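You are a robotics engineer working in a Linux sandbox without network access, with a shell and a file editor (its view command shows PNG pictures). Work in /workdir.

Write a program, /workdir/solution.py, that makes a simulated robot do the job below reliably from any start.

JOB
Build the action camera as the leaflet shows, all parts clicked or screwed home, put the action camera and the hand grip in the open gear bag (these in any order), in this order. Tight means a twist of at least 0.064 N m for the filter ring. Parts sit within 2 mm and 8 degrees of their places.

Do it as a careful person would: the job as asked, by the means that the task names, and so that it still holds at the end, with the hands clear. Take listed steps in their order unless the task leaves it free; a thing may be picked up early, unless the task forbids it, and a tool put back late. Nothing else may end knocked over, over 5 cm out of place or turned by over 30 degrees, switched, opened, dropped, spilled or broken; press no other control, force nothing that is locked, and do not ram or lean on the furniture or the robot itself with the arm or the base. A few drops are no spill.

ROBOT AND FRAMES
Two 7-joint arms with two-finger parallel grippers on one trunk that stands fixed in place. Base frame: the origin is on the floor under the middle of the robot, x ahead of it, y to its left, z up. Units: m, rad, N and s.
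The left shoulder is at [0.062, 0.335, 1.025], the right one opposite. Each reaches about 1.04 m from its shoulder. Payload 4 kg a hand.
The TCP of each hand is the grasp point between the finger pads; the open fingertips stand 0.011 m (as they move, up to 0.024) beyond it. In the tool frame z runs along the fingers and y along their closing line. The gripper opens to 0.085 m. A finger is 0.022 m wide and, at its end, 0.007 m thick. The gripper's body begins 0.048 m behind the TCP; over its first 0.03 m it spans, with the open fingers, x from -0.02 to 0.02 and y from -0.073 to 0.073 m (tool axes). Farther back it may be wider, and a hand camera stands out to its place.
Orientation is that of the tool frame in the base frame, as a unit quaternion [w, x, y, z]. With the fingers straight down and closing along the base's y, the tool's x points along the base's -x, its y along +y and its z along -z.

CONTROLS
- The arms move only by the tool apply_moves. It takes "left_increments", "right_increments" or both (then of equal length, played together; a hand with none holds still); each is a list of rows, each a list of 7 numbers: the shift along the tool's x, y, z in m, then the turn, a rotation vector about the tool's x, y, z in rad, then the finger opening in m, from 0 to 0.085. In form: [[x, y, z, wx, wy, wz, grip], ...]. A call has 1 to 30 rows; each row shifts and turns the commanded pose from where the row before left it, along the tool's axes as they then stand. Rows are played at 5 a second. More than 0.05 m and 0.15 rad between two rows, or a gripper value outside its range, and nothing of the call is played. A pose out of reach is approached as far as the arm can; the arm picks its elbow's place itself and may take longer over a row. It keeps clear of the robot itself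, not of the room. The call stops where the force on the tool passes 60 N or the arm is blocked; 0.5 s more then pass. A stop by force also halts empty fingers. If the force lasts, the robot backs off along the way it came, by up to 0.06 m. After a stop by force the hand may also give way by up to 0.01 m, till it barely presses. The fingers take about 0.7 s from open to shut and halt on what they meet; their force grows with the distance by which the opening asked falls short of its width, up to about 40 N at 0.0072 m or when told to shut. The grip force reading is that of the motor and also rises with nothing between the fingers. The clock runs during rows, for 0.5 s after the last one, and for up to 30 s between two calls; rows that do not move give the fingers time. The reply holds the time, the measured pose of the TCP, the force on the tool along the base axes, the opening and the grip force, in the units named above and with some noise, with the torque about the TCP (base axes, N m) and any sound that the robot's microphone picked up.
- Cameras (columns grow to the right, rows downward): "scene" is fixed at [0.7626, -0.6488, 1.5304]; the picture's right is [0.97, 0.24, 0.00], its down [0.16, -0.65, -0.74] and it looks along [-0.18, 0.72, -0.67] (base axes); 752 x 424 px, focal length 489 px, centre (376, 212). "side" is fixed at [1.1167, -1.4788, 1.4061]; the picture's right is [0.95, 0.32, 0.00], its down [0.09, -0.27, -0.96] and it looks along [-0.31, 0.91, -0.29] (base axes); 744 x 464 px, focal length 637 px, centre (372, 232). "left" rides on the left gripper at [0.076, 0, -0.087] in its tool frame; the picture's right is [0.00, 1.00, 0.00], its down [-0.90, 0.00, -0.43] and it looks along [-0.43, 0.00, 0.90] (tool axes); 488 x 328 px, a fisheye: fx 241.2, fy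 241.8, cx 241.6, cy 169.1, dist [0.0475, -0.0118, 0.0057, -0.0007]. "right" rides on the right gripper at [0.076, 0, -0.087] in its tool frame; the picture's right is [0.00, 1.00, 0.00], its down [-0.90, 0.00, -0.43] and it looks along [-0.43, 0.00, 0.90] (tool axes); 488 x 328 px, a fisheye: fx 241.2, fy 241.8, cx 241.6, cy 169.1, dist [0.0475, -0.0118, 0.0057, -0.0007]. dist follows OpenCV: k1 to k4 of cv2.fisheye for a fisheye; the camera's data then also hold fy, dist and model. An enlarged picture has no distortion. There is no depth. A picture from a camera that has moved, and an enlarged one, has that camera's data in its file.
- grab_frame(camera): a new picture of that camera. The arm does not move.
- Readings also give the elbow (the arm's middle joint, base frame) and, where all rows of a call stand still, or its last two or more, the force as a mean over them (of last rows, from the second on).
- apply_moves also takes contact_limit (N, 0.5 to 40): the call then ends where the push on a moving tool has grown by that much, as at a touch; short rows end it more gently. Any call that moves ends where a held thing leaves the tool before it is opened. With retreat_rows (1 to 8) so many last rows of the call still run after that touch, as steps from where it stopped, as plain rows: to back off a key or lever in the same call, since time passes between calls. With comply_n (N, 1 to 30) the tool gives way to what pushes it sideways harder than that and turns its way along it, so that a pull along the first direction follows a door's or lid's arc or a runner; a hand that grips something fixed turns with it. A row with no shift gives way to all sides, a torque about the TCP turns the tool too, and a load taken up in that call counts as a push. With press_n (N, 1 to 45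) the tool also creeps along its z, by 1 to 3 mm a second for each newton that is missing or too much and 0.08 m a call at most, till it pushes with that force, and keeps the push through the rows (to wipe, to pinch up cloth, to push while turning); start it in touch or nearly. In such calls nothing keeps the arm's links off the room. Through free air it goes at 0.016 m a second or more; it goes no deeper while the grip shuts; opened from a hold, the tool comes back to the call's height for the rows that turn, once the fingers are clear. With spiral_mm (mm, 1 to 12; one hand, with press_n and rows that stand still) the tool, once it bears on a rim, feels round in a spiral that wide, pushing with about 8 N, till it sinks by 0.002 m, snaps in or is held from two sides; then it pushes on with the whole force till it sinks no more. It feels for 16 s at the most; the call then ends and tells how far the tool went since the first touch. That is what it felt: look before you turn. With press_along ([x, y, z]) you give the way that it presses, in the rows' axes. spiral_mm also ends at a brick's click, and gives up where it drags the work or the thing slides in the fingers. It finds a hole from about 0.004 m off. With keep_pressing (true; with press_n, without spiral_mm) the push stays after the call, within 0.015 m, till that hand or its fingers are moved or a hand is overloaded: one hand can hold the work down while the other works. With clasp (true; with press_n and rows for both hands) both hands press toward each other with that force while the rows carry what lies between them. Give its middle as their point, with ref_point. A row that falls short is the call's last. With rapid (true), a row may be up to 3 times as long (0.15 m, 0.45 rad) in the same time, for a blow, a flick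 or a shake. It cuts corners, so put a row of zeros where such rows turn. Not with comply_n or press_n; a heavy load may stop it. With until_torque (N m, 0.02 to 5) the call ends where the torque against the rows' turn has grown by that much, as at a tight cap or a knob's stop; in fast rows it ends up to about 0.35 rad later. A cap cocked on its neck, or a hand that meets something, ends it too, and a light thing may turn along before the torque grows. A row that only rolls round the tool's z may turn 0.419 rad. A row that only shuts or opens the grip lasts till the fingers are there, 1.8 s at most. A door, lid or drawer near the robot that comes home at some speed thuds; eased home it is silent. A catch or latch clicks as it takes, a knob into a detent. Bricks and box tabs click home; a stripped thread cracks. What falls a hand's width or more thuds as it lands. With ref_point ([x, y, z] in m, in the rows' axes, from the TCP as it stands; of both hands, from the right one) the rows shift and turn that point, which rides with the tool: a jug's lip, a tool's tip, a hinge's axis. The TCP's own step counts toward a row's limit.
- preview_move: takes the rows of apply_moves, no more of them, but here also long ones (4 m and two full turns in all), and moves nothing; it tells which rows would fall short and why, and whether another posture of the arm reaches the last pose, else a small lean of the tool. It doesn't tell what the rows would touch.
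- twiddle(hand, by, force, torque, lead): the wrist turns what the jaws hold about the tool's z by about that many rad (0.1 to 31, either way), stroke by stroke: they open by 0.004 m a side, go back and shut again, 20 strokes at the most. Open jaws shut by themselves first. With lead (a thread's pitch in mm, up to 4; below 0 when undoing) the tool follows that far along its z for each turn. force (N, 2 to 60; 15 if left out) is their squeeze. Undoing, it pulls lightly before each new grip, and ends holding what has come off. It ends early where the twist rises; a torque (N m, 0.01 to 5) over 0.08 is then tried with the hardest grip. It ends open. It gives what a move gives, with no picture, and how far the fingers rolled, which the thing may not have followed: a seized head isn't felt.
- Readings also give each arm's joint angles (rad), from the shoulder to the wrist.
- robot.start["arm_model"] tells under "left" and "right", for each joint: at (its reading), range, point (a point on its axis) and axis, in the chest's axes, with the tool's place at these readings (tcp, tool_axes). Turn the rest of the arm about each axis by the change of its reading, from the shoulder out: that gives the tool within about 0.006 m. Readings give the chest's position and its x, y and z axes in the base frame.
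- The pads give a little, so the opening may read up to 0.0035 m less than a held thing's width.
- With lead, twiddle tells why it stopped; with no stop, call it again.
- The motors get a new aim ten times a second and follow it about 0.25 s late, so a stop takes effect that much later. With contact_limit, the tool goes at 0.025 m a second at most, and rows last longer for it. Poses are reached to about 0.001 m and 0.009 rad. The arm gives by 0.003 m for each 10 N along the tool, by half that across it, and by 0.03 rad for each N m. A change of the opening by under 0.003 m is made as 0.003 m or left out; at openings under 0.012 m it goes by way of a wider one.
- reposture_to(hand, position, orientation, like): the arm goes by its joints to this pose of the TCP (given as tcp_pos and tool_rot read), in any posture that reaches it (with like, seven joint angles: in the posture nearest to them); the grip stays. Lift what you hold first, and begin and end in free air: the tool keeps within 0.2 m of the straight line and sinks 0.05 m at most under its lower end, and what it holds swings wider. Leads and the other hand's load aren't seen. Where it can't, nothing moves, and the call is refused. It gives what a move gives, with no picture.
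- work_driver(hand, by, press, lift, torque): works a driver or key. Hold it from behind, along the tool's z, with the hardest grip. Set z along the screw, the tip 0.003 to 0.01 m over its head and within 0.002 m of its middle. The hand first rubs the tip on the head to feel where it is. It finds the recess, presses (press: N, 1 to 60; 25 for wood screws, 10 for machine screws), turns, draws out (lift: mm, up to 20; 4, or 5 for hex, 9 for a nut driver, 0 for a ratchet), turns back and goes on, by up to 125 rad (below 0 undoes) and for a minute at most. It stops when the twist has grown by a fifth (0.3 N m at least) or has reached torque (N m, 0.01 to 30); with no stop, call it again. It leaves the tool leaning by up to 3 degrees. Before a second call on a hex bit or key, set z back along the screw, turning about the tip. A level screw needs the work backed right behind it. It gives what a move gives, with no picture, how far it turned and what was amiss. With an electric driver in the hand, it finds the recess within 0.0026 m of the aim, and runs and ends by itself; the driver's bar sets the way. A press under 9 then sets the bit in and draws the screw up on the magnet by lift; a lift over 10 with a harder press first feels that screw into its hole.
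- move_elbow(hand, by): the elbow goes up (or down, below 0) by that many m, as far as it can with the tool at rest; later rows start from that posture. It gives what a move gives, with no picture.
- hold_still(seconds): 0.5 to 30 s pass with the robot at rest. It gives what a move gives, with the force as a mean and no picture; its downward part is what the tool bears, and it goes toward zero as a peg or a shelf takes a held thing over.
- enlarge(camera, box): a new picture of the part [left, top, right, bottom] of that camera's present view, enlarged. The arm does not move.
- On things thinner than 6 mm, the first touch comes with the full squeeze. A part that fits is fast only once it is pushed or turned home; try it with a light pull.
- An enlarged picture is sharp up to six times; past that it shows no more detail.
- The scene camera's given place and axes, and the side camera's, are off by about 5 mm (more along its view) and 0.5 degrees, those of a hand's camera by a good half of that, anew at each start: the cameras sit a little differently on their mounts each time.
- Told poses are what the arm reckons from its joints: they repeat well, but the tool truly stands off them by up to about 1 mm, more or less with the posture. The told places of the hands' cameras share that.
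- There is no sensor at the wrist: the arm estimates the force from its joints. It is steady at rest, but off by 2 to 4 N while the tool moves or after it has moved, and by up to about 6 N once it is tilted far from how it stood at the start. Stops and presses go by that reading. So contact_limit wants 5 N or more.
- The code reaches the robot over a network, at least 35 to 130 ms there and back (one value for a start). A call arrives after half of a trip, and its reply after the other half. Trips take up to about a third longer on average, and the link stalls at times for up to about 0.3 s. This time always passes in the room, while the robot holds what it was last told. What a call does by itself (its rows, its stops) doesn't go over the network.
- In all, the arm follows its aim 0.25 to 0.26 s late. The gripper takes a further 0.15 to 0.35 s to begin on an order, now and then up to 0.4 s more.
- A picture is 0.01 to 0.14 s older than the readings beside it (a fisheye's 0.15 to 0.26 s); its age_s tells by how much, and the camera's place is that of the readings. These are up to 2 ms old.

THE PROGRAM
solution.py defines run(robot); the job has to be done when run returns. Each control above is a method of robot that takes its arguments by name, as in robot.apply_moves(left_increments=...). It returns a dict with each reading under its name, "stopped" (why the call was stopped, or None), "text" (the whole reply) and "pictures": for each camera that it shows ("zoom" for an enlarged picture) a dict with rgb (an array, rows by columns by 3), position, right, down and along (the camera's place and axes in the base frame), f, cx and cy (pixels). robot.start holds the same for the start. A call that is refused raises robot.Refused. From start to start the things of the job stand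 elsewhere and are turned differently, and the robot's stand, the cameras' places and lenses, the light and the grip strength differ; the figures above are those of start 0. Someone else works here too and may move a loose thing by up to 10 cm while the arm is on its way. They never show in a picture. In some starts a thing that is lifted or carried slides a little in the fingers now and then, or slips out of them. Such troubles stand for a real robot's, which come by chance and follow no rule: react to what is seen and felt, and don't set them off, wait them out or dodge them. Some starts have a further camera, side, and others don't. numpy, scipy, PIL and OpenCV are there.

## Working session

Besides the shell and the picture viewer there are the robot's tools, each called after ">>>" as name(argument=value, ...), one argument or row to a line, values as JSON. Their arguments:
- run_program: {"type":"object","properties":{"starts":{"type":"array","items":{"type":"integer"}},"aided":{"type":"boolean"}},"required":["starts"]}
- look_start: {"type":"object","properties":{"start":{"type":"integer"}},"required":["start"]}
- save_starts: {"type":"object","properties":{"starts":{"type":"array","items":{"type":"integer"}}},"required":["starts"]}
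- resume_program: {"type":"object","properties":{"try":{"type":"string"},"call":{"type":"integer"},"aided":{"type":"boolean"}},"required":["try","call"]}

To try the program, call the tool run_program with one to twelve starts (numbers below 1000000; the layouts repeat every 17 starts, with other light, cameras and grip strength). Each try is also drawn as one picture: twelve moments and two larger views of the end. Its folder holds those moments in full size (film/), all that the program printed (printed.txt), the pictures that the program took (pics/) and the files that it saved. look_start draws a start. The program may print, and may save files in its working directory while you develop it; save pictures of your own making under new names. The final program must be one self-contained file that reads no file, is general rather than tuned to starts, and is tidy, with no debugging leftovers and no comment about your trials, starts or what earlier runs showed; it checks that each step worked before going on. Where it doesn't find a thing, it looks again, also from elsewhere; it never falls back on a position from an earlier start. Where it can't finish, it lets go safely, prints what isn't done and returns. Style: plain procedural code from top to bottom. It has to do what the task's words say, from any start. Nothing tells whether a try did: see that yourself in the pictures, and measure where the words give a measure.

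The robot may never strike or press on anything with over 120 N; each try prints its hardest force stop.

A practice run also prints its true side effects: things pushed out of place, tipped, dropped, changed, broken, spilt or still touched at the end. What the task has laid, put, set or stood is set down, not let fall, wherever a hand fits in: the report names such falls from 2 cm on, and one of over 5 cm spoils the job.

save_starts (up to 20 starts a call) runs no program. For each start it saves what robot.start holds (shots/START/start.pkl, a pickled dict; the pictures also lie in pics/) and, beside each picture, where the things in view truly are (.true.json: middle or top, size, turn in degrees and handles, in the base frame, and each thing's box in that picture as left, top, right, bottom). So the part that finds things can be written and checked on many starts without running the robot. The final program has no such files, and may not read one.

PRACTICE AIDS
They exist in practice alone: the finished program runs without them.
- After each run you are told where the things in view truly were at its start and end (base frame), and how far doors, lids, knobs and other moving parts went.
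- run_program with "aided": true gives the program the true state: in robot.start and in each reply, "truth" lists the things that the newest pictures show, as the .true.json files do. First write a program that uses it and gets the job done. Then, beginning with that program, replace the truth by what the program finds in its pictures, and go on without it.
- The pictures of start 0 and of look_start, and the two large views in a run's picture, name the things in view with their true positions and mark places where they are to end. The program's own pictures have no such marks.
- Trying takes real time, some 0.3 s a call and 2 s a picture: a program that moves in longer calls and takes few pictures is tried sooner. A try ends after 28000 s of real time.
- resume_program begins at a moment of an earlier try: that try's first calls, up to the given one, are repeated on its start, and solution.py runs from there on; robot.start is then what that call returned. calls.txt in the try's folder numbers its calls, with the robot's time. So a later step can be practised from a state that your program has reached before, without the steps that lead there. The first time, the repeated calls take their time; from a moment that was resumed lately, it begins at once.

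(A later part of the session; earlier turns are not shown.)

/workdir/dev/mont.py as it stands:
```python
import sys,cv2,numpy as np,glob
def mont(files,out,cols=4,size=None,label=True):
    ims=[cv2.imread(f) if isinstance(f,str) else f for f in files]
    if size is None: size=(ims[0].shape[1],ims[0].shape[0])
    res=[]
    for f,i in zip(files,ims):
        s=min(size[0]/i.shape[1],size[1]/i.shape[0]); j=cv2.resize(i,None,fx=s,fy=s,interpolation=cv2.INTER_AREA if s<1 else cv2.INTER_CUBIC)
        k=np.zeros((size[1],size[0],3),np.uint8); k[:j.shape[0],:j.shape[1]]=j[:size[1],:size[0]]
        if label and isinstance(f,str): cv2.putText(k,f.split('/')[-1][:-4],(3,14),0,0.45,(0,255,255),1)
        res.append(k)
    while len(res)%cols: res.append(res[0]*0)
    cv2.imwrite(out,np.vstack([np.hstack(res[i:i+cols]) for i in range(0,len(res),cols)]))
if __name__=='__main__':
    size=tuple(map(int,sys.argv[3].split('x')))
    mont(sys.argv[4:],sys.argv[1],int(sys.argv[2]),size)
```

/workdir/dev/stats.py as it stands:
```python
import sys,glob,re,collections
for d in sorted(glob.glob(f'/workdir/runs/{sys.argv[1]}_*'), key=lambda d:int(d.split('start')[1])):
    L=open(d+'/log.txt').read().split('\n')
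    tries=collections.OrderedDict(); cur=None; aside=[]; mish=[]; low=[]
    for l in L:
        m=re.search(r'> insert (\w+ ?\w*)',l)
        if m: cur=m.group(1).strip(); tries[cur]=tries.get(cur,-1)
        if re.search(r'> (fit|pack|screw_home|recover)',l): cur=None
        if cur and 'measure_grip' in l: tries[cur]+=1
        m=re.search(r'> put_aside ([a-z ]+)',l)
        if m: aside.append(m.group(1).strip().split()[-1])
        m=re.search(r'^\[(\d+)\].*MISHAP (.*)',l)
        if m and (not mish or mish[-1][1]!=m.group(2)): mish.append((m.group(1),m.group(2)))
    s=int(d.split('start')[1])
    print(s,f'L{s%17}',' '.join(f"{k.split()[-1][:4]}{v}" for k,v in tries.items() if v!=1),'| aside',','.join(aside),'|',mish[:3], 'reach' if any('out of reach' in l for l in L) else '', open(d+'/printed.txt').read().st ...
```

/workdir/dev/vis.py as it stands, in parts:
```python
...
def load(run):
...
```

```bash
cd /workdir; python3 dev/stats.py 020 | cut -c1-260; echo; sed -n '/> insert memory/,$p' runs/020_start82/log.txt | cut -c1-220 | head -60
```

```text
68 L0 card2 cove-1 | aside body,cover,cover,cover,cover,cover,cover | [('202', 'the front cover slipped out of the fingers'), ('234', "the front cover can't be got at")]  not done: fit the front cover,
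69 L1 cove2 ring2 | aside body,battery,battery,battery | [('124', 'the battery slipped out of the fingers'), ('342', 'the filter ring slipped out of the fingers')]  done
70 L2  | aside body,cover,body | [('116', 'the lens module slipped out of the fingers'), ('179', 'the front cover slipped out of the fingers'), ('239', 'the body slipped out of the fingers')]  done
71 L3 card-1 | aside body,card,body,body | [('53', 'the memory card slipped out of the fingers'), ('109', "the memory card isn't where it was seen"), ('159', 'the fingers missed the memory card')]  not done: fit the memory card,
73 L5 card2 cove2 | aside card,card,body,body,module,body | [('56', 'the memory card slipped out of the fingers'), ('175', 'the body slipped out of the fingers')]  done
74 L6 card2 | aside body,body,card,card,body,card,card,card,card,card,card,cover | [('54', 'the body slipped out of the fingers'), ('99', 'the memory card slipped out of the fingers'), ('289', 'the fingers missed the memory card')]  done
75 L7  | aside grip,grip,grip,grip,grip,grip | [('409', 'the hand grip slipped out of the fingers'), ('436', "the hand grip can't be got at")]  not done: pack the hand grip
76 L8  | aside body,card,body,body,card,grip,card,card,card,card,card,card,card,card,card,card,card,module,cover | [('71', 'the memory card slipped out of the fingers'), ('113', 'the body slipped out of the fingers'), ('226', 'the memory card slipped out of th
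77 L9 card2 batt2 | aside grip,body | [('61', 'the hand grip slipped out of the fingers'), ('130', 'the battery slipped out of the fingers'), ('192', 'the lens module slipped out of the fingers')]  done
79 L11 card2 | aside body,grip,battery,battery,cover | [('74', 'the hand grip slipped out of the fingers'), ('196', 'the battery slipped out of the fingers'), ('508', 'the shutter cap slipped out of the fingers')]  done
80 L12 cove2 ring59 | aside body,body | [('55', 'the body slipped out of the fingers'), ('99', 'the memory card slipped out of the fingers'), ('264', 'the filter ring slipped out of the fingers')]  not done: fit the filter ring,
82 L14  | aside body,grip | [('78', 'the hand grip slipped out of the fingers'), ('118', "the memory card isn't in its place"), ('131', "the memory card isn't to be seen")]  not done: fit the memory card,

[102] 236s  > insert memory card <29.0,-0.0,4.0 y0.0 t0.0>
[104] 241s   measure_grip pic30 = True d=[-0.85 -0.   -0.01] r=[ 0.06 -0.22  0.03] [0.84, 0.72] 0.3s
[104] 241s   measure body pic30 = True <618.6,-82.8,748.1 y30.1 t0.0> d=[ 0.17  0.47 -0.81] [0.87] 0.4s
[106] 245s   guard <643.8,-69.3,802.1 y-60.0 t0.3> F [0.7, -3.2, -0.6] Tz 0.18 w 0.002 in body [28.35  0.08 16.97]
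[107] 245s   measure_grip pic31 = True d=[-0.02  0.01  0.03] r=[ 0.01 -0.07  0.03] [0.87, 0.61] 0.3s
[107] 245s   measure body pic31 = True <618.4,-82.6,748.2 y30.3 t0.1> d=[-0.27  0.15  0.06] [0.85] 0.1s
[109] 247s   settle [ 0.16  0.1  -0.09] [ 0.31 -0.01 -0.15] calls 2
[110] 249s   guard STOP <644.1,-68.7,791.0 y-59.5 t0.3> F [0.1, -1.0, 0.1] Tz 0.21 w 0.002 in body [29.03  0.08  5.8 ]
[111] 251s   press 10 <644.9,-68.1,790.8 y-59.5 t0.2> F [-1.9, -1.8, 10.1] Tz 0.24 w 0.002 in body [30.29  0.18  5.6 ]
[118] 257s  MISHAP the memory card isn't in its place
[118] 257s > recover
[120] 260s > survey
[129] 281s  find_furniture board [pic33,pic34,pic35,pic36] = [<639.9,-70.2,740.0 y135.0 t0.0>,1.200]   2.8s
[129] 281s  find_furniture leaflet [pic33,pic34,pic35,pic36] = [<890.3,58.2,740.0 y-47.0 t0.0>,0.347]   3.5s
[129] 281s  find_furniture bag [pic33,pic34,pic35,pic36] = [<692.6,314.8,740.0 y134.8 t0.0>,0.341]   1.9s
[129] 281s  find_part hand grip [pic33,pic34,pic35,pic36] = [<507.5,50.2,749.0 y1.6 t0.0>,0.844]   1.5s
[129] 281s  find_part front cover [pic33,pic34,pic35,pic36] = [<752.0,-134.2,749.0 y-44.9 t0.0>,0.499]   1.0s
[129] 281s  find_part body [pic33,pic34,pic35,pic36] = [<620.7,-81.6,749.0 y30.6 t0.0>,0.930]   0.9s
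[129] 281s  find_part battery [pic33,pic34,pic35,pic36] = [<508.8,206.0,740.0 y124.2 t0.0>,0.654]   1.0s
[129] 281s  find_part lens module [pic33,pic34,pic35,pic36] = [<648.9,30.7,749.0 y45.7 t0.0>,0.557]   1.2s
[129] 281s  find_part filter ring [pic33,pic34,pic35,pic36] = [<663.9,-165.8,749.0 y-32.5 t0.0>,0.952]   0.7s
[129] 281s  find_part memory card [pic33,pic34,pic35,pic36] = [<578.3,51.5,749.0 y137.1 t0.0>,0.019]   1.3s
[129] 281s  find_part lens cap [pic33,pic34,pic35,pic36] = [<714.1,-219.1,749.0 y-15.6 t0.0>,1.109]   0.6s
[129] 281s  find_part shutter cap [pic33,pic34,pic35,pic36] = [<622.4,1.6,749.0 y-31.7 t0.0>,1.233]   0.5s
[129] 281s survey =  board<639.9,-70.2,740.0 y135.0 t0.0> leaflet<890.3,58.2,740.0 y-47.0 t0.0> bag<692.6,314.8,740.0 y134.8 t0.0> front cover<752.0,-134.2,749.0 y-44.9 t0.0> battery<508.8,206.0,740.0 y124.2 t0.0> lens m
[129] 281s > fit memory card
[131] 304s  locate body =  <618.9,-82.6,748.5 y30.3 t0.0> true [0.618, -0.082, 0.756] 30.0 0 [0.88] 0.7s
[131] 304s  MISHAP the memory card isn't to be seen
[131] 304s > recover
[133] 306s > survey
[142] 326s  find_furniture board [pic38,pic39,pic40,pic41] = [<640.1,-70.4,740.0 y135.0 t0.0>,1.168]   3.0s
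[142] 326s  find_furniture leaflet [pic38,pic39,pic40,pic41] = [<890.3,57.9,740.0 y-47.3 t0.0>,0.341]   4.1s
[142] 326s  find_furniture bag [pic38,pic39,pic40,pic41] = [<692.1,315.1,740.0 y134.9 t0.0>,0.341]   2.7s
[142] 326s  find_part hand grip [pic38,pic39,pic40,pic41] = [<507.6,50.5,749.0 y15.3 t0.0>,0.833]   1.7s
[142] 326s  find_part front cover [pic38,pic39,pic40,pic41] = [<752.1,-134.1,749.0 y-44.7 t0.0>,0.496]   1.0s
[142] 326s  find_part body [pic38,pic39,pic40,pic41] = [<621.0,-81.9,748.5 y30.4 t0.0>,0.922]   1.0s
[142] 326s  find_part battery [pic38,pic39,pic40,pic41] = [<508.8,206.1,740.0 y124.5 t0.0>,0.660]   0.8s
[142] 326s  find_part lens module [pic38,pic39,pic40,pic41] = [<648.7,30.3,749.0 y44.7 t0.0>,0.495]   1.4s
[142] 326s  find_part filter ring [pic38,pic39,pic40,pic41] = [<663.6,-165.9,749.0 y-2.4 t0.0>,1.008]   0.7s
[142] 326s  find_part memory card [pic38,pic39,pic40,pic41] = [<503.0,31.8,765.0 y-148.2 t90.0>,0.067]   1.2s
[142] 326s  find_part lens cap [pic38,pic39,pic40,pic41] = [<713.9,-219.1,749.0 y-1.7 t0.0>,1.099]   0.7s
[142] 326s  find_part shutter cap [pic38,pic39,pic40,pic41] = [<622.0,1.1,749.0 y-16.8 t0.0>,1.296]   0.5s
[142] 326s survey =  board<640.1,-70.4,740.0 y135.0 t0.0> leaflet<890.3,57.9,740.0 y-47.3 t0.0> bag<692.1,315.1,740.0 y134.9 t0.0> front cover<752.1,-134.1,749.0 y-44.7 t0.0> battery<508.8,206.1,740.0 y124.5 t0.0> lens m
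[142] 326s > fit memory card
[144] 350s  locate body =  <619.8,-81.7,748.5 y30.3 t0.1> true [0.618, -0.082, 0.756] 30.0 0 [0.85] 0.7s
[144] 350s  MISHAP the memory card isn't to be seen
[144] 350s > recover
[146] 352s > survey
[155] 372s  find_furniture board [pic43,pic44,pic45,pic46] = [<640.2,-70.5,740.0 y135.1 t0.0>,1.151]   2.8s
[155] 372s  find_furniture leaflet [pic43,pic44,pic45,pic46] = [<890.6,57.3,740.0 y-47.3 t0.0>,0.344]   4.0s
[155] 372s  find_furniture bag [pic43,pic44,pic45,pic46] = [<692.5,314.9,740.0 y134.8 t0.0>,0.347]   2.3s
[155] 372s  find_part hand grip [pic43,pic44,pic45,pic46] = [<507.7,50.2,749.0 y-0.9 t0.0>,0.889]   1.6s
[155] 372s  find_part front cover [pic43,pic44,pic45,pic46] = [<751.9,-133.9,749.0 y-45.0 t0.0>,0.499]   0.8s
[155] 372s  find_part body [pic43,pic44,pic45,pic46] = [<621.1,-81.7,748.5 y29.7 t0.1>,0.861]   0.9s
[155] 372s  find_part battery [pic43,pic44,pic45,pic46] = [<509.1,205.8,740.0 y124.2 t0.0>,0.646]   0.9s
[155] 372s  find_part lens module [pic43,pic44,pic45,pic46] = [<648.9,30.4,749.0 y44.7 t0.0>,0.503]   1.2s
[155] 372s  find_part filter ring [pic43,pic44,pic45,pic46] = [<663.9,-165.6,749.0 y-17.2 t0.0>,0.988]   0.6s
[155] 372s  find_part memory card [pic43,pic44,pic45,pic46] = [<579.1,51.3,749.0 y138.6 t0.0>,-0.030]   1.0s
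[155] 372s  find_part lens cap [pic43,pic44,pic45,pic46] = [<714.0,-218.9,749.0 y-1.8 t0.0>,1.111]   0.6s
[155] 372s  find_part shutter cap [pic43,pic44,pic45,pic46] = [<622.2,1.4,749.0 y-29.5 t0.0>,1.241]   0.5s
```

```bash
cd /workdir; python3 - <<'E'
import pickle,numpy as np
meta,fits=pickle.load(open('runs/020_start82/fits.pkl','rb'))
for f in fits:
    if f['n']==32: print(f['by'],round(f['share'],2),(f['pose'][:3,3]*1e3).round(1),(f['start'][:3,3]*1e3).round(1))
E
python3 dev/see.py 020_start82 2 600 31 32 32- 37
```

```text
sighting 0.85 [619.  -82.3 747.5] [619.2 -82.5 748. ]
sighting 0.74 [619.  -82.3 747.5] [619.3 -82.4 748. ]
gap_of 0.39 [643.7 -67.8 751.6] [644.  -67.6 751.5]
gap_of 0.39 [643.7 -67.8 752.5] [644.  -67.6 753. ]
gap_of 0.37 [643.7 -67.8 754.2] [644.  -67.6 754.5]
gap_of 0.35 [643.7 -67.9 755.4] [644.  -67.6 756. ]
gap_of 0.34 [643.6 -67.8 757.3] [644.  -67.6 757.5]
gap_of 0.33 [643.6 -67.9 758. ] [644.  -67.6 759. ]
```

View /tmp/v.png

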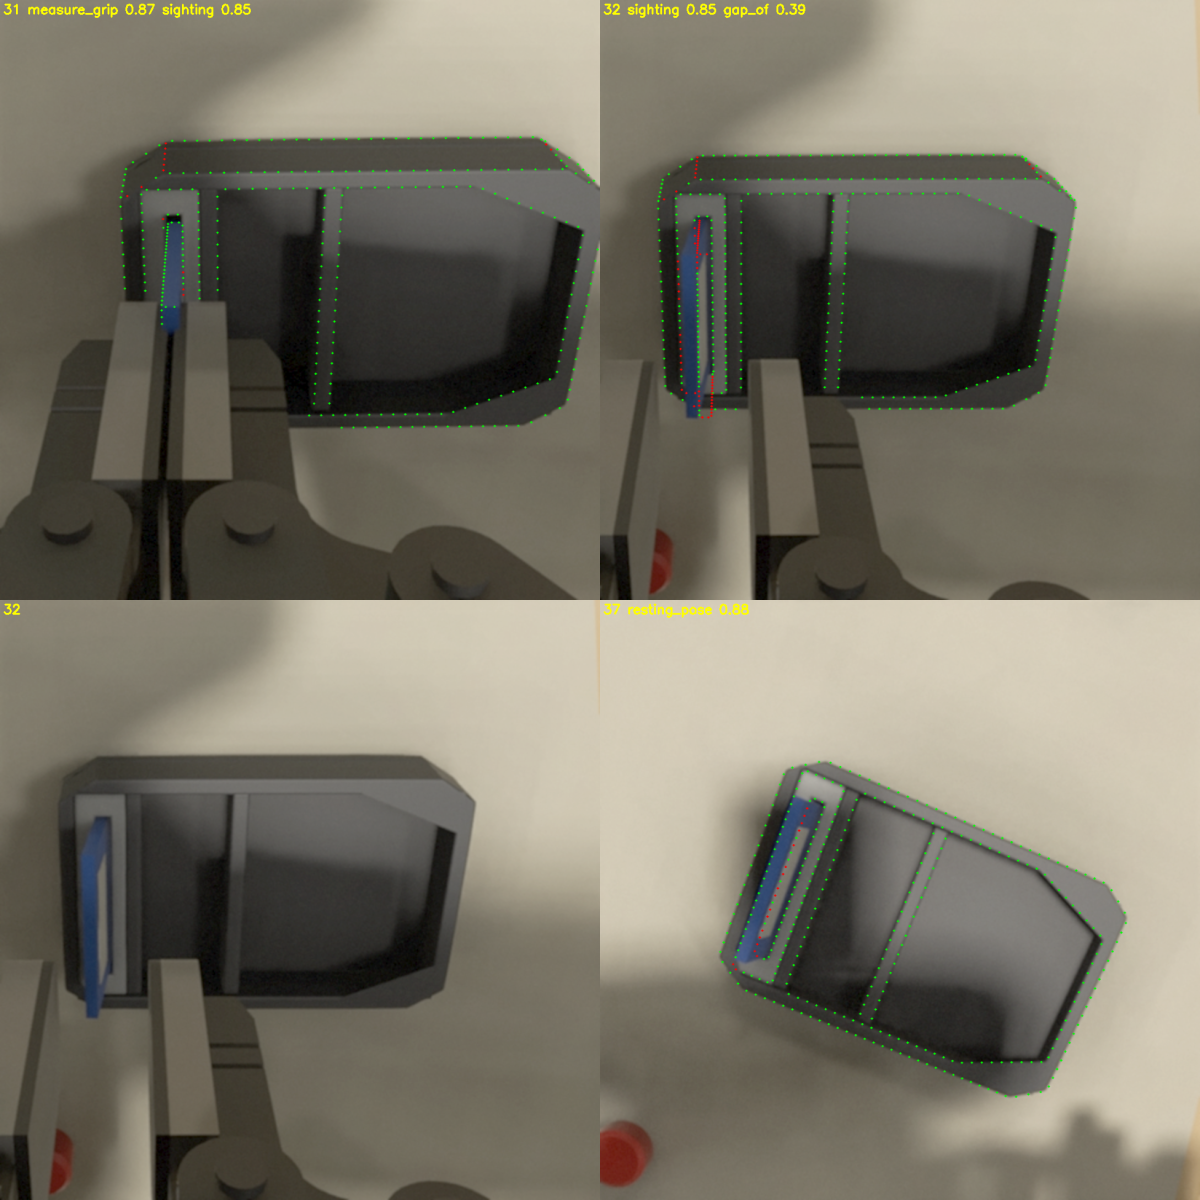

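```bash
cd /workdir; grep -n -A22 'INJECT' runs/020_start68/log.txt | grep -v find_ | cut -c1-220; grep -A40 'INJECT' runs/020_start68/log.txt | grep -v find_ | tail -12 | cut -c1-220; echo; grep -A400 'INJECT filter' runs/020_start80/log.txt | grep -v 'find_\|settle' | cut -c1-200 | head -32; echo;  grep -A60 'INJECT' runs/020_start75/log.txt | grep -v 'find_' | cut -c1-220 | head -20
```

```text
116:[200] 383s   INJECT front cover 7 12 <552.0,-22.6,802.3 y-151.0 t0.4>
117-[202] 388s   MISHAP the front cover slipped out of the fingers
118-[202] 388s  MISHAP the front cover slipped out of the fingers
119-[202] 388s > recover
120-[204] 390s > survey
130-[213] 410s survey =  board<602.5,-32.9,740.0 y135.1 t0.0> leaflet<853.4,73.7,740.0 y-35.1 t0.0> bag<656.3,350.6,740.0 y135.2 t0.0> hand grip<429.1,60.4,749.0 y29.4 t0.0> filter ring<627.4,-129.7,749.0 y7.8 t0.0> lens
131-[213] 410s > fit front cover
132-[220] 442s  locate body =  <560.7,-6.3,750.4 y-151.5 t0.3> true [0.56, -0.006, 0.756] -152.0 0 [0.65, 0.65, 0.62, 0.62] 4.4s
133-[227] 465s  locate front cover =  <581.1,-68.7,772.0 y22.0 t16.0> true [0.581, -0.071, 0.761] -158.0 165 [0.52, 0.93, 0.88, 0.88] 4.1s
134-[227] 465s  > put_aside front cover [front cover]
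135-[234] 488s   locate front cover =  <581.1,-68.8,771.8 y22.0 t15.9> true [0.581, -0.071, 0.761] -158.0 165 [0.49, 0.92, 0.85, 0.86] 4.7s
136-[234] 488s   MISHAP the front cover can't be got at
137-[234] 488s  MISHAP the front cover can't be got at
138-[234] 488s > recover
[234] 488s   MISHAP the front cover can't be got at
[234] 488s  MISHAP the front cover can't be got at
[234] 488s > recover
[236] 495s > survey
[245] 515s survey =  board<601.9,-33.1,740.0 y135.3 t0.0> leaflet<852.9,73.2,740.0 y-35.2 t0.0> bag<657.1,350.2,740.0 y134.5 t0.0> hand grip<428.9,60.8,749.0 y29.0 t0.0> filter ring<627.8,-129.7,749.0 y10.8 t0.0> lens ca
[245] 515s > fit front cover
[247] 535s  locate body =  <560.7,-5.9,749.2 y-151.3 t0.2> true [0.56, -0.006, 0.756] -152.0 0 [0.74] 0.8s
[256] 562s  locate front cover =  <580.8,-68.6,771.4 y22.1 t15.2> true [0.581, -0.071, 0.761] -158.0 165 [0.49, 0.86, 0.86, 0.89] 4.1s
[256] 562s  > put_aside front cover [front cover]
[263] 584s   locate front cover =  <581.0,-68.5,771.8 y22.0 t15.9> true [0.581, -0.071, 0.761] -158.0 165 [0.49, 0.91, 0.87, 0.88] 4.1s
[263] 584s   MISHAP the front cover can't be got at
[263] 584s  MISHAP the front cover can't be got at

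[262] 503s   INJECT filter ring 4 9 <587.0,-91.9,801.1 y-2.3 t0.2>
[264] 507s   MISHAP the filter ring slipped out of the fingers
[264] 507s  MISHAP the filter ring slipped out of the fingers
[264] 507s > recover
[266] 509s > survey
[275] 529s survey =  board<603.0,-104.3,740.0 y135.2 t0.0> leaflet<838.5,-2.6,740.0 y-38.1 t0.0> bag<657.4,277.6,740.0 y134.1 t0.0> hand grip<436.1,-70.4,749.0 y33.7 t0.0> lens cap<693.3,-265.7,749.0 
[275] 529s > fit filter ring
[277] 547s  locate body =  <598.6,-124.1,749.1 y-149.9 t0.0> true [0.598, -0.122, 0.756] -150.0 0 [0.84] 0.7s
[279] 550s  locate filter ring =  <576.1,-77.2,749.1 y-1.0 t0.0> true [0.576, -0.075, 0.754] -154.0 180 [0.85] 0.7s
[279] 550s  > pick filter ring right 0.029 <0.0,0.0,27.4 y-60.0 t0.0>
[283] 565s   measure filter ring pic69 = True <576.5,-74.5,748.9 y-0.9 t0.0> d=[ 0.44  2.73 -0.22] [0.64] 0.3s
[285] 568s   guard <575.8,-74.7,779.0 y-60.9 t0.1> F [0.7, 0.4, -0.3] Tz 0.21 w 0.0403 
[288] 571s  > insert filter ring <-15.5,0.0,31.2 y-120.0 t0.0>
[290] 576s   measure_grip pic70 = True d=[-0.31 -0.    0.46] r=[ 0.    0.31 -0.  ] [0.91, 0.91] 0.2s
[290] 576s   measure body pic70 = True <598.8,-120.6,748.6 y-149.8 t0.1> d=[ 0.17  3.53 -0.5 ] [0.78] 0.3s
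[292] 578s   guard <612.5,-112.4,820.9 y30.1 t0.4> F [-1.1, 0.9, 0.9] Tz 0.11 w 0.0289 in body [-15.43  -0.32  44.33]
[293] 578s   measure_grip pic71 = True d=[-0.05  0.01  0.  ] r=[ 0.01 -0.16 -0.  ] [0.9, 0.9] 0.3s
[293] 578s   measure body pic71 = True <598.7,-120.7,748.5 y-149.9 t0.1> d=[-0.07 -0.13 -0.09] [0.73] 0.0s
[295] 581s   guard STOP <612.8,-112.4,816.3 y30.1 t0.2> F [-0.3, 0.5, 2.2] Tz 0.05 w 0.0289 in body [-16.08  -0.07  39.77]
[296] 583s   press 10 <613.3,-112.3,816.3 y30.1 t0.4> F [-0.9, 0.4, 8.6] Tz 0.05 w 0.0289 in body [-16.7    0.02  39.77]
[305] 590s   measure_grip pic72 = True d=[-0.03  0.   -0.05] r=[ 0.02 -0.52 -0.  ] [0.91, 0.91] 0.3s
[305] 590s   measure body pic72 = True <599.0,-119.7,748.3 y-150.0 t0.2> d=[ 0.28  1.01 -0.23] [0.53] 0.0s
[308] 594s   guard STOP <613.1,-111.9,816.4 y30.1 t0.6> F [-1.3, 0.3, 0.4] Tz 0.03 w 0.0289 in body [-16.08   0.28  40.14]
[309] 596s   press 10 <613.7,-111.7,816.2 y30.0 t0.9> F [-3.0, -0.4, 10.3] Tz 0.04 w 0.0289 in body [-16.87   0.45  39.94]
[317] 602s   measure_grip pic73 = True d=[-0.07 -0.   -0.03] r=[ 0.02 -0.61 -0.  ] [0.89, 0.89] 0.3s
[317] 602s   measure body pic73 = True <599.7,-120.3,748.5 y-149.9 t0.1> d=[ 0.65 -0.59  0.22] [0.74] 0.0s
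[319] 605s   guard STOP <613.3,-112.7,816.2 y30.1 t0.9> F [-0.7, 1.5, 1.5] Tz 0.05 w 0.0289 in body [-15.62   0.23  39.77]
[320] 607s   press 10 <614.3,-112.4,816.2 y30.1 t0.9> F [-3.2, 1.0, 11.2] Tz 0.04 w 0.0289 in body [-16.63   0.47  39.77]
[326] 611s   measure_grip pic74 = True d=[-0.02  0.01 -0.02] r=[ 0.02 -0.23 -0.  ] [0.91, 0.9] 0.3s
[326] 611s   measure body pic74 = True <600.1,-120.3,748.4 y-149.9 t0.1> d=[ 0.48  0.02 -0.09] [0.75] 0.0s
[329] 615s   guard STOP <613.5,-112.7,816.0 y30.1 t1.6> F [-0.7, 0.8, 0.9] Tz 0.09 w 0.0289 in body [-15.65   0.06  39.67]
[330] 616s   press 10 <614.4,-112.0,816.2 y30.1 t1.5> F [-1.3, -0.3, 7.6] Tz 0.08 w 0.0289 in body [-16.74   0.07  39.87]

[407] 780s   INJECT hand grip 5 30 <479.3,15.2,758.9 y-48.7 t0.3>
[409] 784s   MISHAP the hand grip slipped out of the fingers
[409] 784s  MISHAP the hand grip slipped out of the fingers
[409] 784s > recover
[411] 787s  TRUTH moved hand grip [0.491, 0.03, 0.8] -> [0.528, 0.065, 0.76] 150.0 93
[411] 787s > survey
[412] 791s  TRUTH moved hand grip [0.528, 0.065, 0.76] -> [0.548, 0.048, 0.757] -17.0 90
[420] 806s survey =  board<401.1,-48.3,740.0 y89.8 t0.0> leaflet<573.5,-115.6,740.0 y-89.4 t0.0> bag<710.6,185.2,740.0 y90.3 t0.0> holder<446.1,80.6,749.8 y90.0 t0.1> body<711.2,183.8,740.5 y177.9 t0.0> hand grip<534.8,0
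[420] 806s > pack hand grip
[422] 822s  locate_bag =  <711.0,186.4,740.0 y90.3 t0.0>[0.71, 0.185, 0.794]  0.9s
[429] 841s  locate hand grip =  <534.5,0.0,759.6 y162.0 t88.5> true [0.548, 0.048, 0.757] -17.0 90 [0.56, 0.58, 0.65, 0.65] 4.0s
[429] 841s  > put_aside hand grip [hand grip]
[436] 863s   locate hand grip =  <534.3,0.1,759.6 y161.9 t88.6> true [0.548, 0.048, 0.757] -17.0 90 [0.56, 0.58, 0.66, 0.66] 3.7s
[436] 863s   MISHAP the hand grip can't be got at
[436] 863s  MISHAP the hand grip can't be got at
[436] 863s > recover
[438] 870s > survey
[447] 890s survey =  board<403.3,-48.6,740.0 y90.2 t0.0> leaflet<573.0,-115.8,740.0 y-89.3 t0.0> bag<711.1,184.3,740.0 y89.6 t0.0> holder<446.1,80.6,749.8 y90.0 t0.1> body<711.6,184.9,740.5 y177.9 t0.0> hand grip<534.0,1
[447] 890s > pack hand grip
[449] 904s  locate_bag =  <711.9,184.8,740.0 y89.0 t0.0>[0.71, 0.185, 0.794]  0.9s
```

```bash
cd /workdir; grep -A400 'INJECT' runs/020_start71/log.txt | grep -v 'find_\|settle\|survey' | cut -c1-180 | head -50; python3 dev/see.py 020_start80 3 500 68- 69- 70- 59- 60- 61-
```

```text
[51] 118s   INJECT memory card 7 14 <647.6,-46.1,774.6 y117.4 t0.3>
[53] 122s   MISHAP the memory card slipped out of the fingers
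[53] 122s  MISHAP the memory card slipped out of the fingers
[53] 122s > recover
[64] 145s > fit memory card
[66] 164s  locate body =  <652.2,-73.1,748.9 y-70.9 t0.0> true [0.651, -0.074, 0.756] -71.0 0 [0.92] 0.6s
[68] 167s  locate memory card =  <631.0,-79.5,749.0 y19.0 t0.0> true [0.643, -0.059, 0.754] -164.0 90 [0.81] 0.6s
[68] 167s  > put_aside body [memory card]
[70] 170s   locate body =  <652.4,-73.8,749.6 y-70.9 t0.0> true [0.651, -0.074, 0.756] -71.0 0 [0.94] 0.6s
[70] 170s   > pick body right 0.074 <-0.0,-1.8,18.9 y90.0 t8.6>
[75] 187s    measure body pic23 = True <652.3,-73.7,749.2 y-71.0 t0.1> d=[-0.03  0.06 -0.39] [0.82] 0.2s
[77] 190s    guard <649.8,-74.9,771.8 y18.8 t8.7> F [-1.0, 0.9, 3.6] Tz 0.18 w 0.0851 
[80] 193s    TRUTH moved memory card [0.643, -0.059, 0.754] -> [0.643, -0.059, 0.77] 33.0 90
[80] 193s   > set_down <514.0,22.0,749.0 y-90.0 t0.0>
[81] 197s    TRUTH moved memory card [0.643, -0.059, 0.77] -> [0.509, 0.04, 0.767] 16.0 90
[82] 197s    measure_grip pic24 = True d=[-1.33  0.07  3.17] r=[0.02 1.42 0.02] [0.49, 0.81] 0.4s
[85] 200s    TRUTH moved memory card [0.51, 0.04, 0.767] -> [0.511, 0.039, 0.754] 180.0 90
[85] 200s    guard <513.4,21.9,772.5 y-0.3 t7.1> F [-2.1, -0.5, 0.9] Tz 0.19 w 0.0739 
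[86] 201s    guard STOP <513.4,22.0,772.5 y-0.2 t7.0> F [-2.3, -0.6, 2.4] Tz 0.09 w 0.0739 
[89] 204s    measure body pic25 = True <514.3,22.5,748.7 y-90.3 t0.1> d=[ 0.34  0.56 -0.65] [0.86] 0.3s
[109] 268s  MISHAP the memory card isn't where it was seen
[109] 268s > recover
[118] 288s > fit memory card
[120] 308s  locate body =  <515.4,22.7,749.6 y-90.4 t0.0> true [0.513, 0.022, 0.756] -90.0 0 [0.91] 0.6s
[126] 320s  locate memory card =  <534.6,1.1,771.5 y-90.2 t87.5> true [0.511, 0.039, 0.754] 175.0 90 [0.3, 0.83, 0.29, 0.29] 5.8s
[126] 320s  > put_aside memory card [memory card]
[133] 342s   locate memory card =  <515.1,-15.0,749.7 y-90.6 t9.9> true [0.511, 0.039, 0.754] 175.0 90 [0.57, 0.88, 0.64, 0.58] 6.1s
[133] 342s   > pick memory card right 0.032 <22.4,0.0,31.0 y-0.0 t34.4>
[135] 350s    measure memory card pic45 = False <515.1,-15.0,749.7 y-90.6 t9.9> d=[0. 0. 0.] [0.38] 0.3s
[142] 370s   locate memory card =  <513.2,-14.0,749.1 y-90.4 t4.7> true [0.511, 0.039, 0.754] 175.0 90 [0.72, 0.92, 0.53, 0.65] 4.6s
[142] 370s   > pick memory card left 0.032 <22.4,0.0,31.0 y-0.0 t34.4>
[146] 389s    measure memory card pic49 = False <513.2,-14.0,749.1 y-90.4 t4.7> d=[0. 0. 0.] [0.28] 0.3s
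[153] 411s   locate memory card =  <518.7,-13.5,751.1 y-90.3 t8.7> true [0.511, 0.039, 0.754] 175.0 90 [0.69, 0.77, 0.59, 0.59] 6.0s
[153] 411s   > pick memory card right 0.002 <0.0,3.2,38.0 y90.0 t8.6>
[155] 421s    measure memory card pic53 = True <519.9,-11.9,750.6 y-90.5 t8.9> d=[ 1.24  1.6  -0.43] [0.63] 0.3s
[157] 424s    guard <519.9,-17.4,791.2 y-0.1 t8.6> F [0.2, 0.4, 2.3] Tz 0.03 w 0.0132 
[159] 426s    MISHAP the fingers missed the memory card
[159] 426s   MISHAP the fingers missed the memory card
[159] 426s  MISHAP the fingers missed the memory card
[159] 426s > recover
[170] 448s > fit memory card
[172] 467s  locate body =  <515.1,22.0,749.5 y-90.4 t0.0> true [0.513, 0.022, 0.756] -90.0 0 [0.92] 0.7s
[179] 484s  locate memory card =  <519.6,-13.8,750.6 y89.8 t13.3> true [0.511, 0.039, 0.754] 175.0 90 [0.51, 0.8, 0.68, 0.11] 5.2s
[179] 484s  > put_aside body [memory card]
[181] 493s   locate body =  <514.8,21.9,749.5 y-90.4 t0.0> true [0.513, 0.022, 0.756] -90.0 0 [0.92] 0.8s
[181] 493s   > pick body left 0.048 <-5.7,0.0,25.3 y-0.0 t17.2>
[183] 498s    measure body pic63 = True <514.4,21.5,749.5 y-90.3 t0.0> d=[-0.47 -0.41  0.04] [0.93] 0.4s
[185] 500s    guard <513.7,26.9,777.8 y-90.5 t17.0> F [-1.2, 0.3, 0.9] Tz 0.14 w 0.0591 
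[188] 505s    TRUTH moved memory card [0.511, 0.039, 0.754] -> [0.51, 0.039, 0.77] -7.0 90
[188] 505s   > set_down <642.0,-76.0,749.0 y-30.0 t0.0>
```

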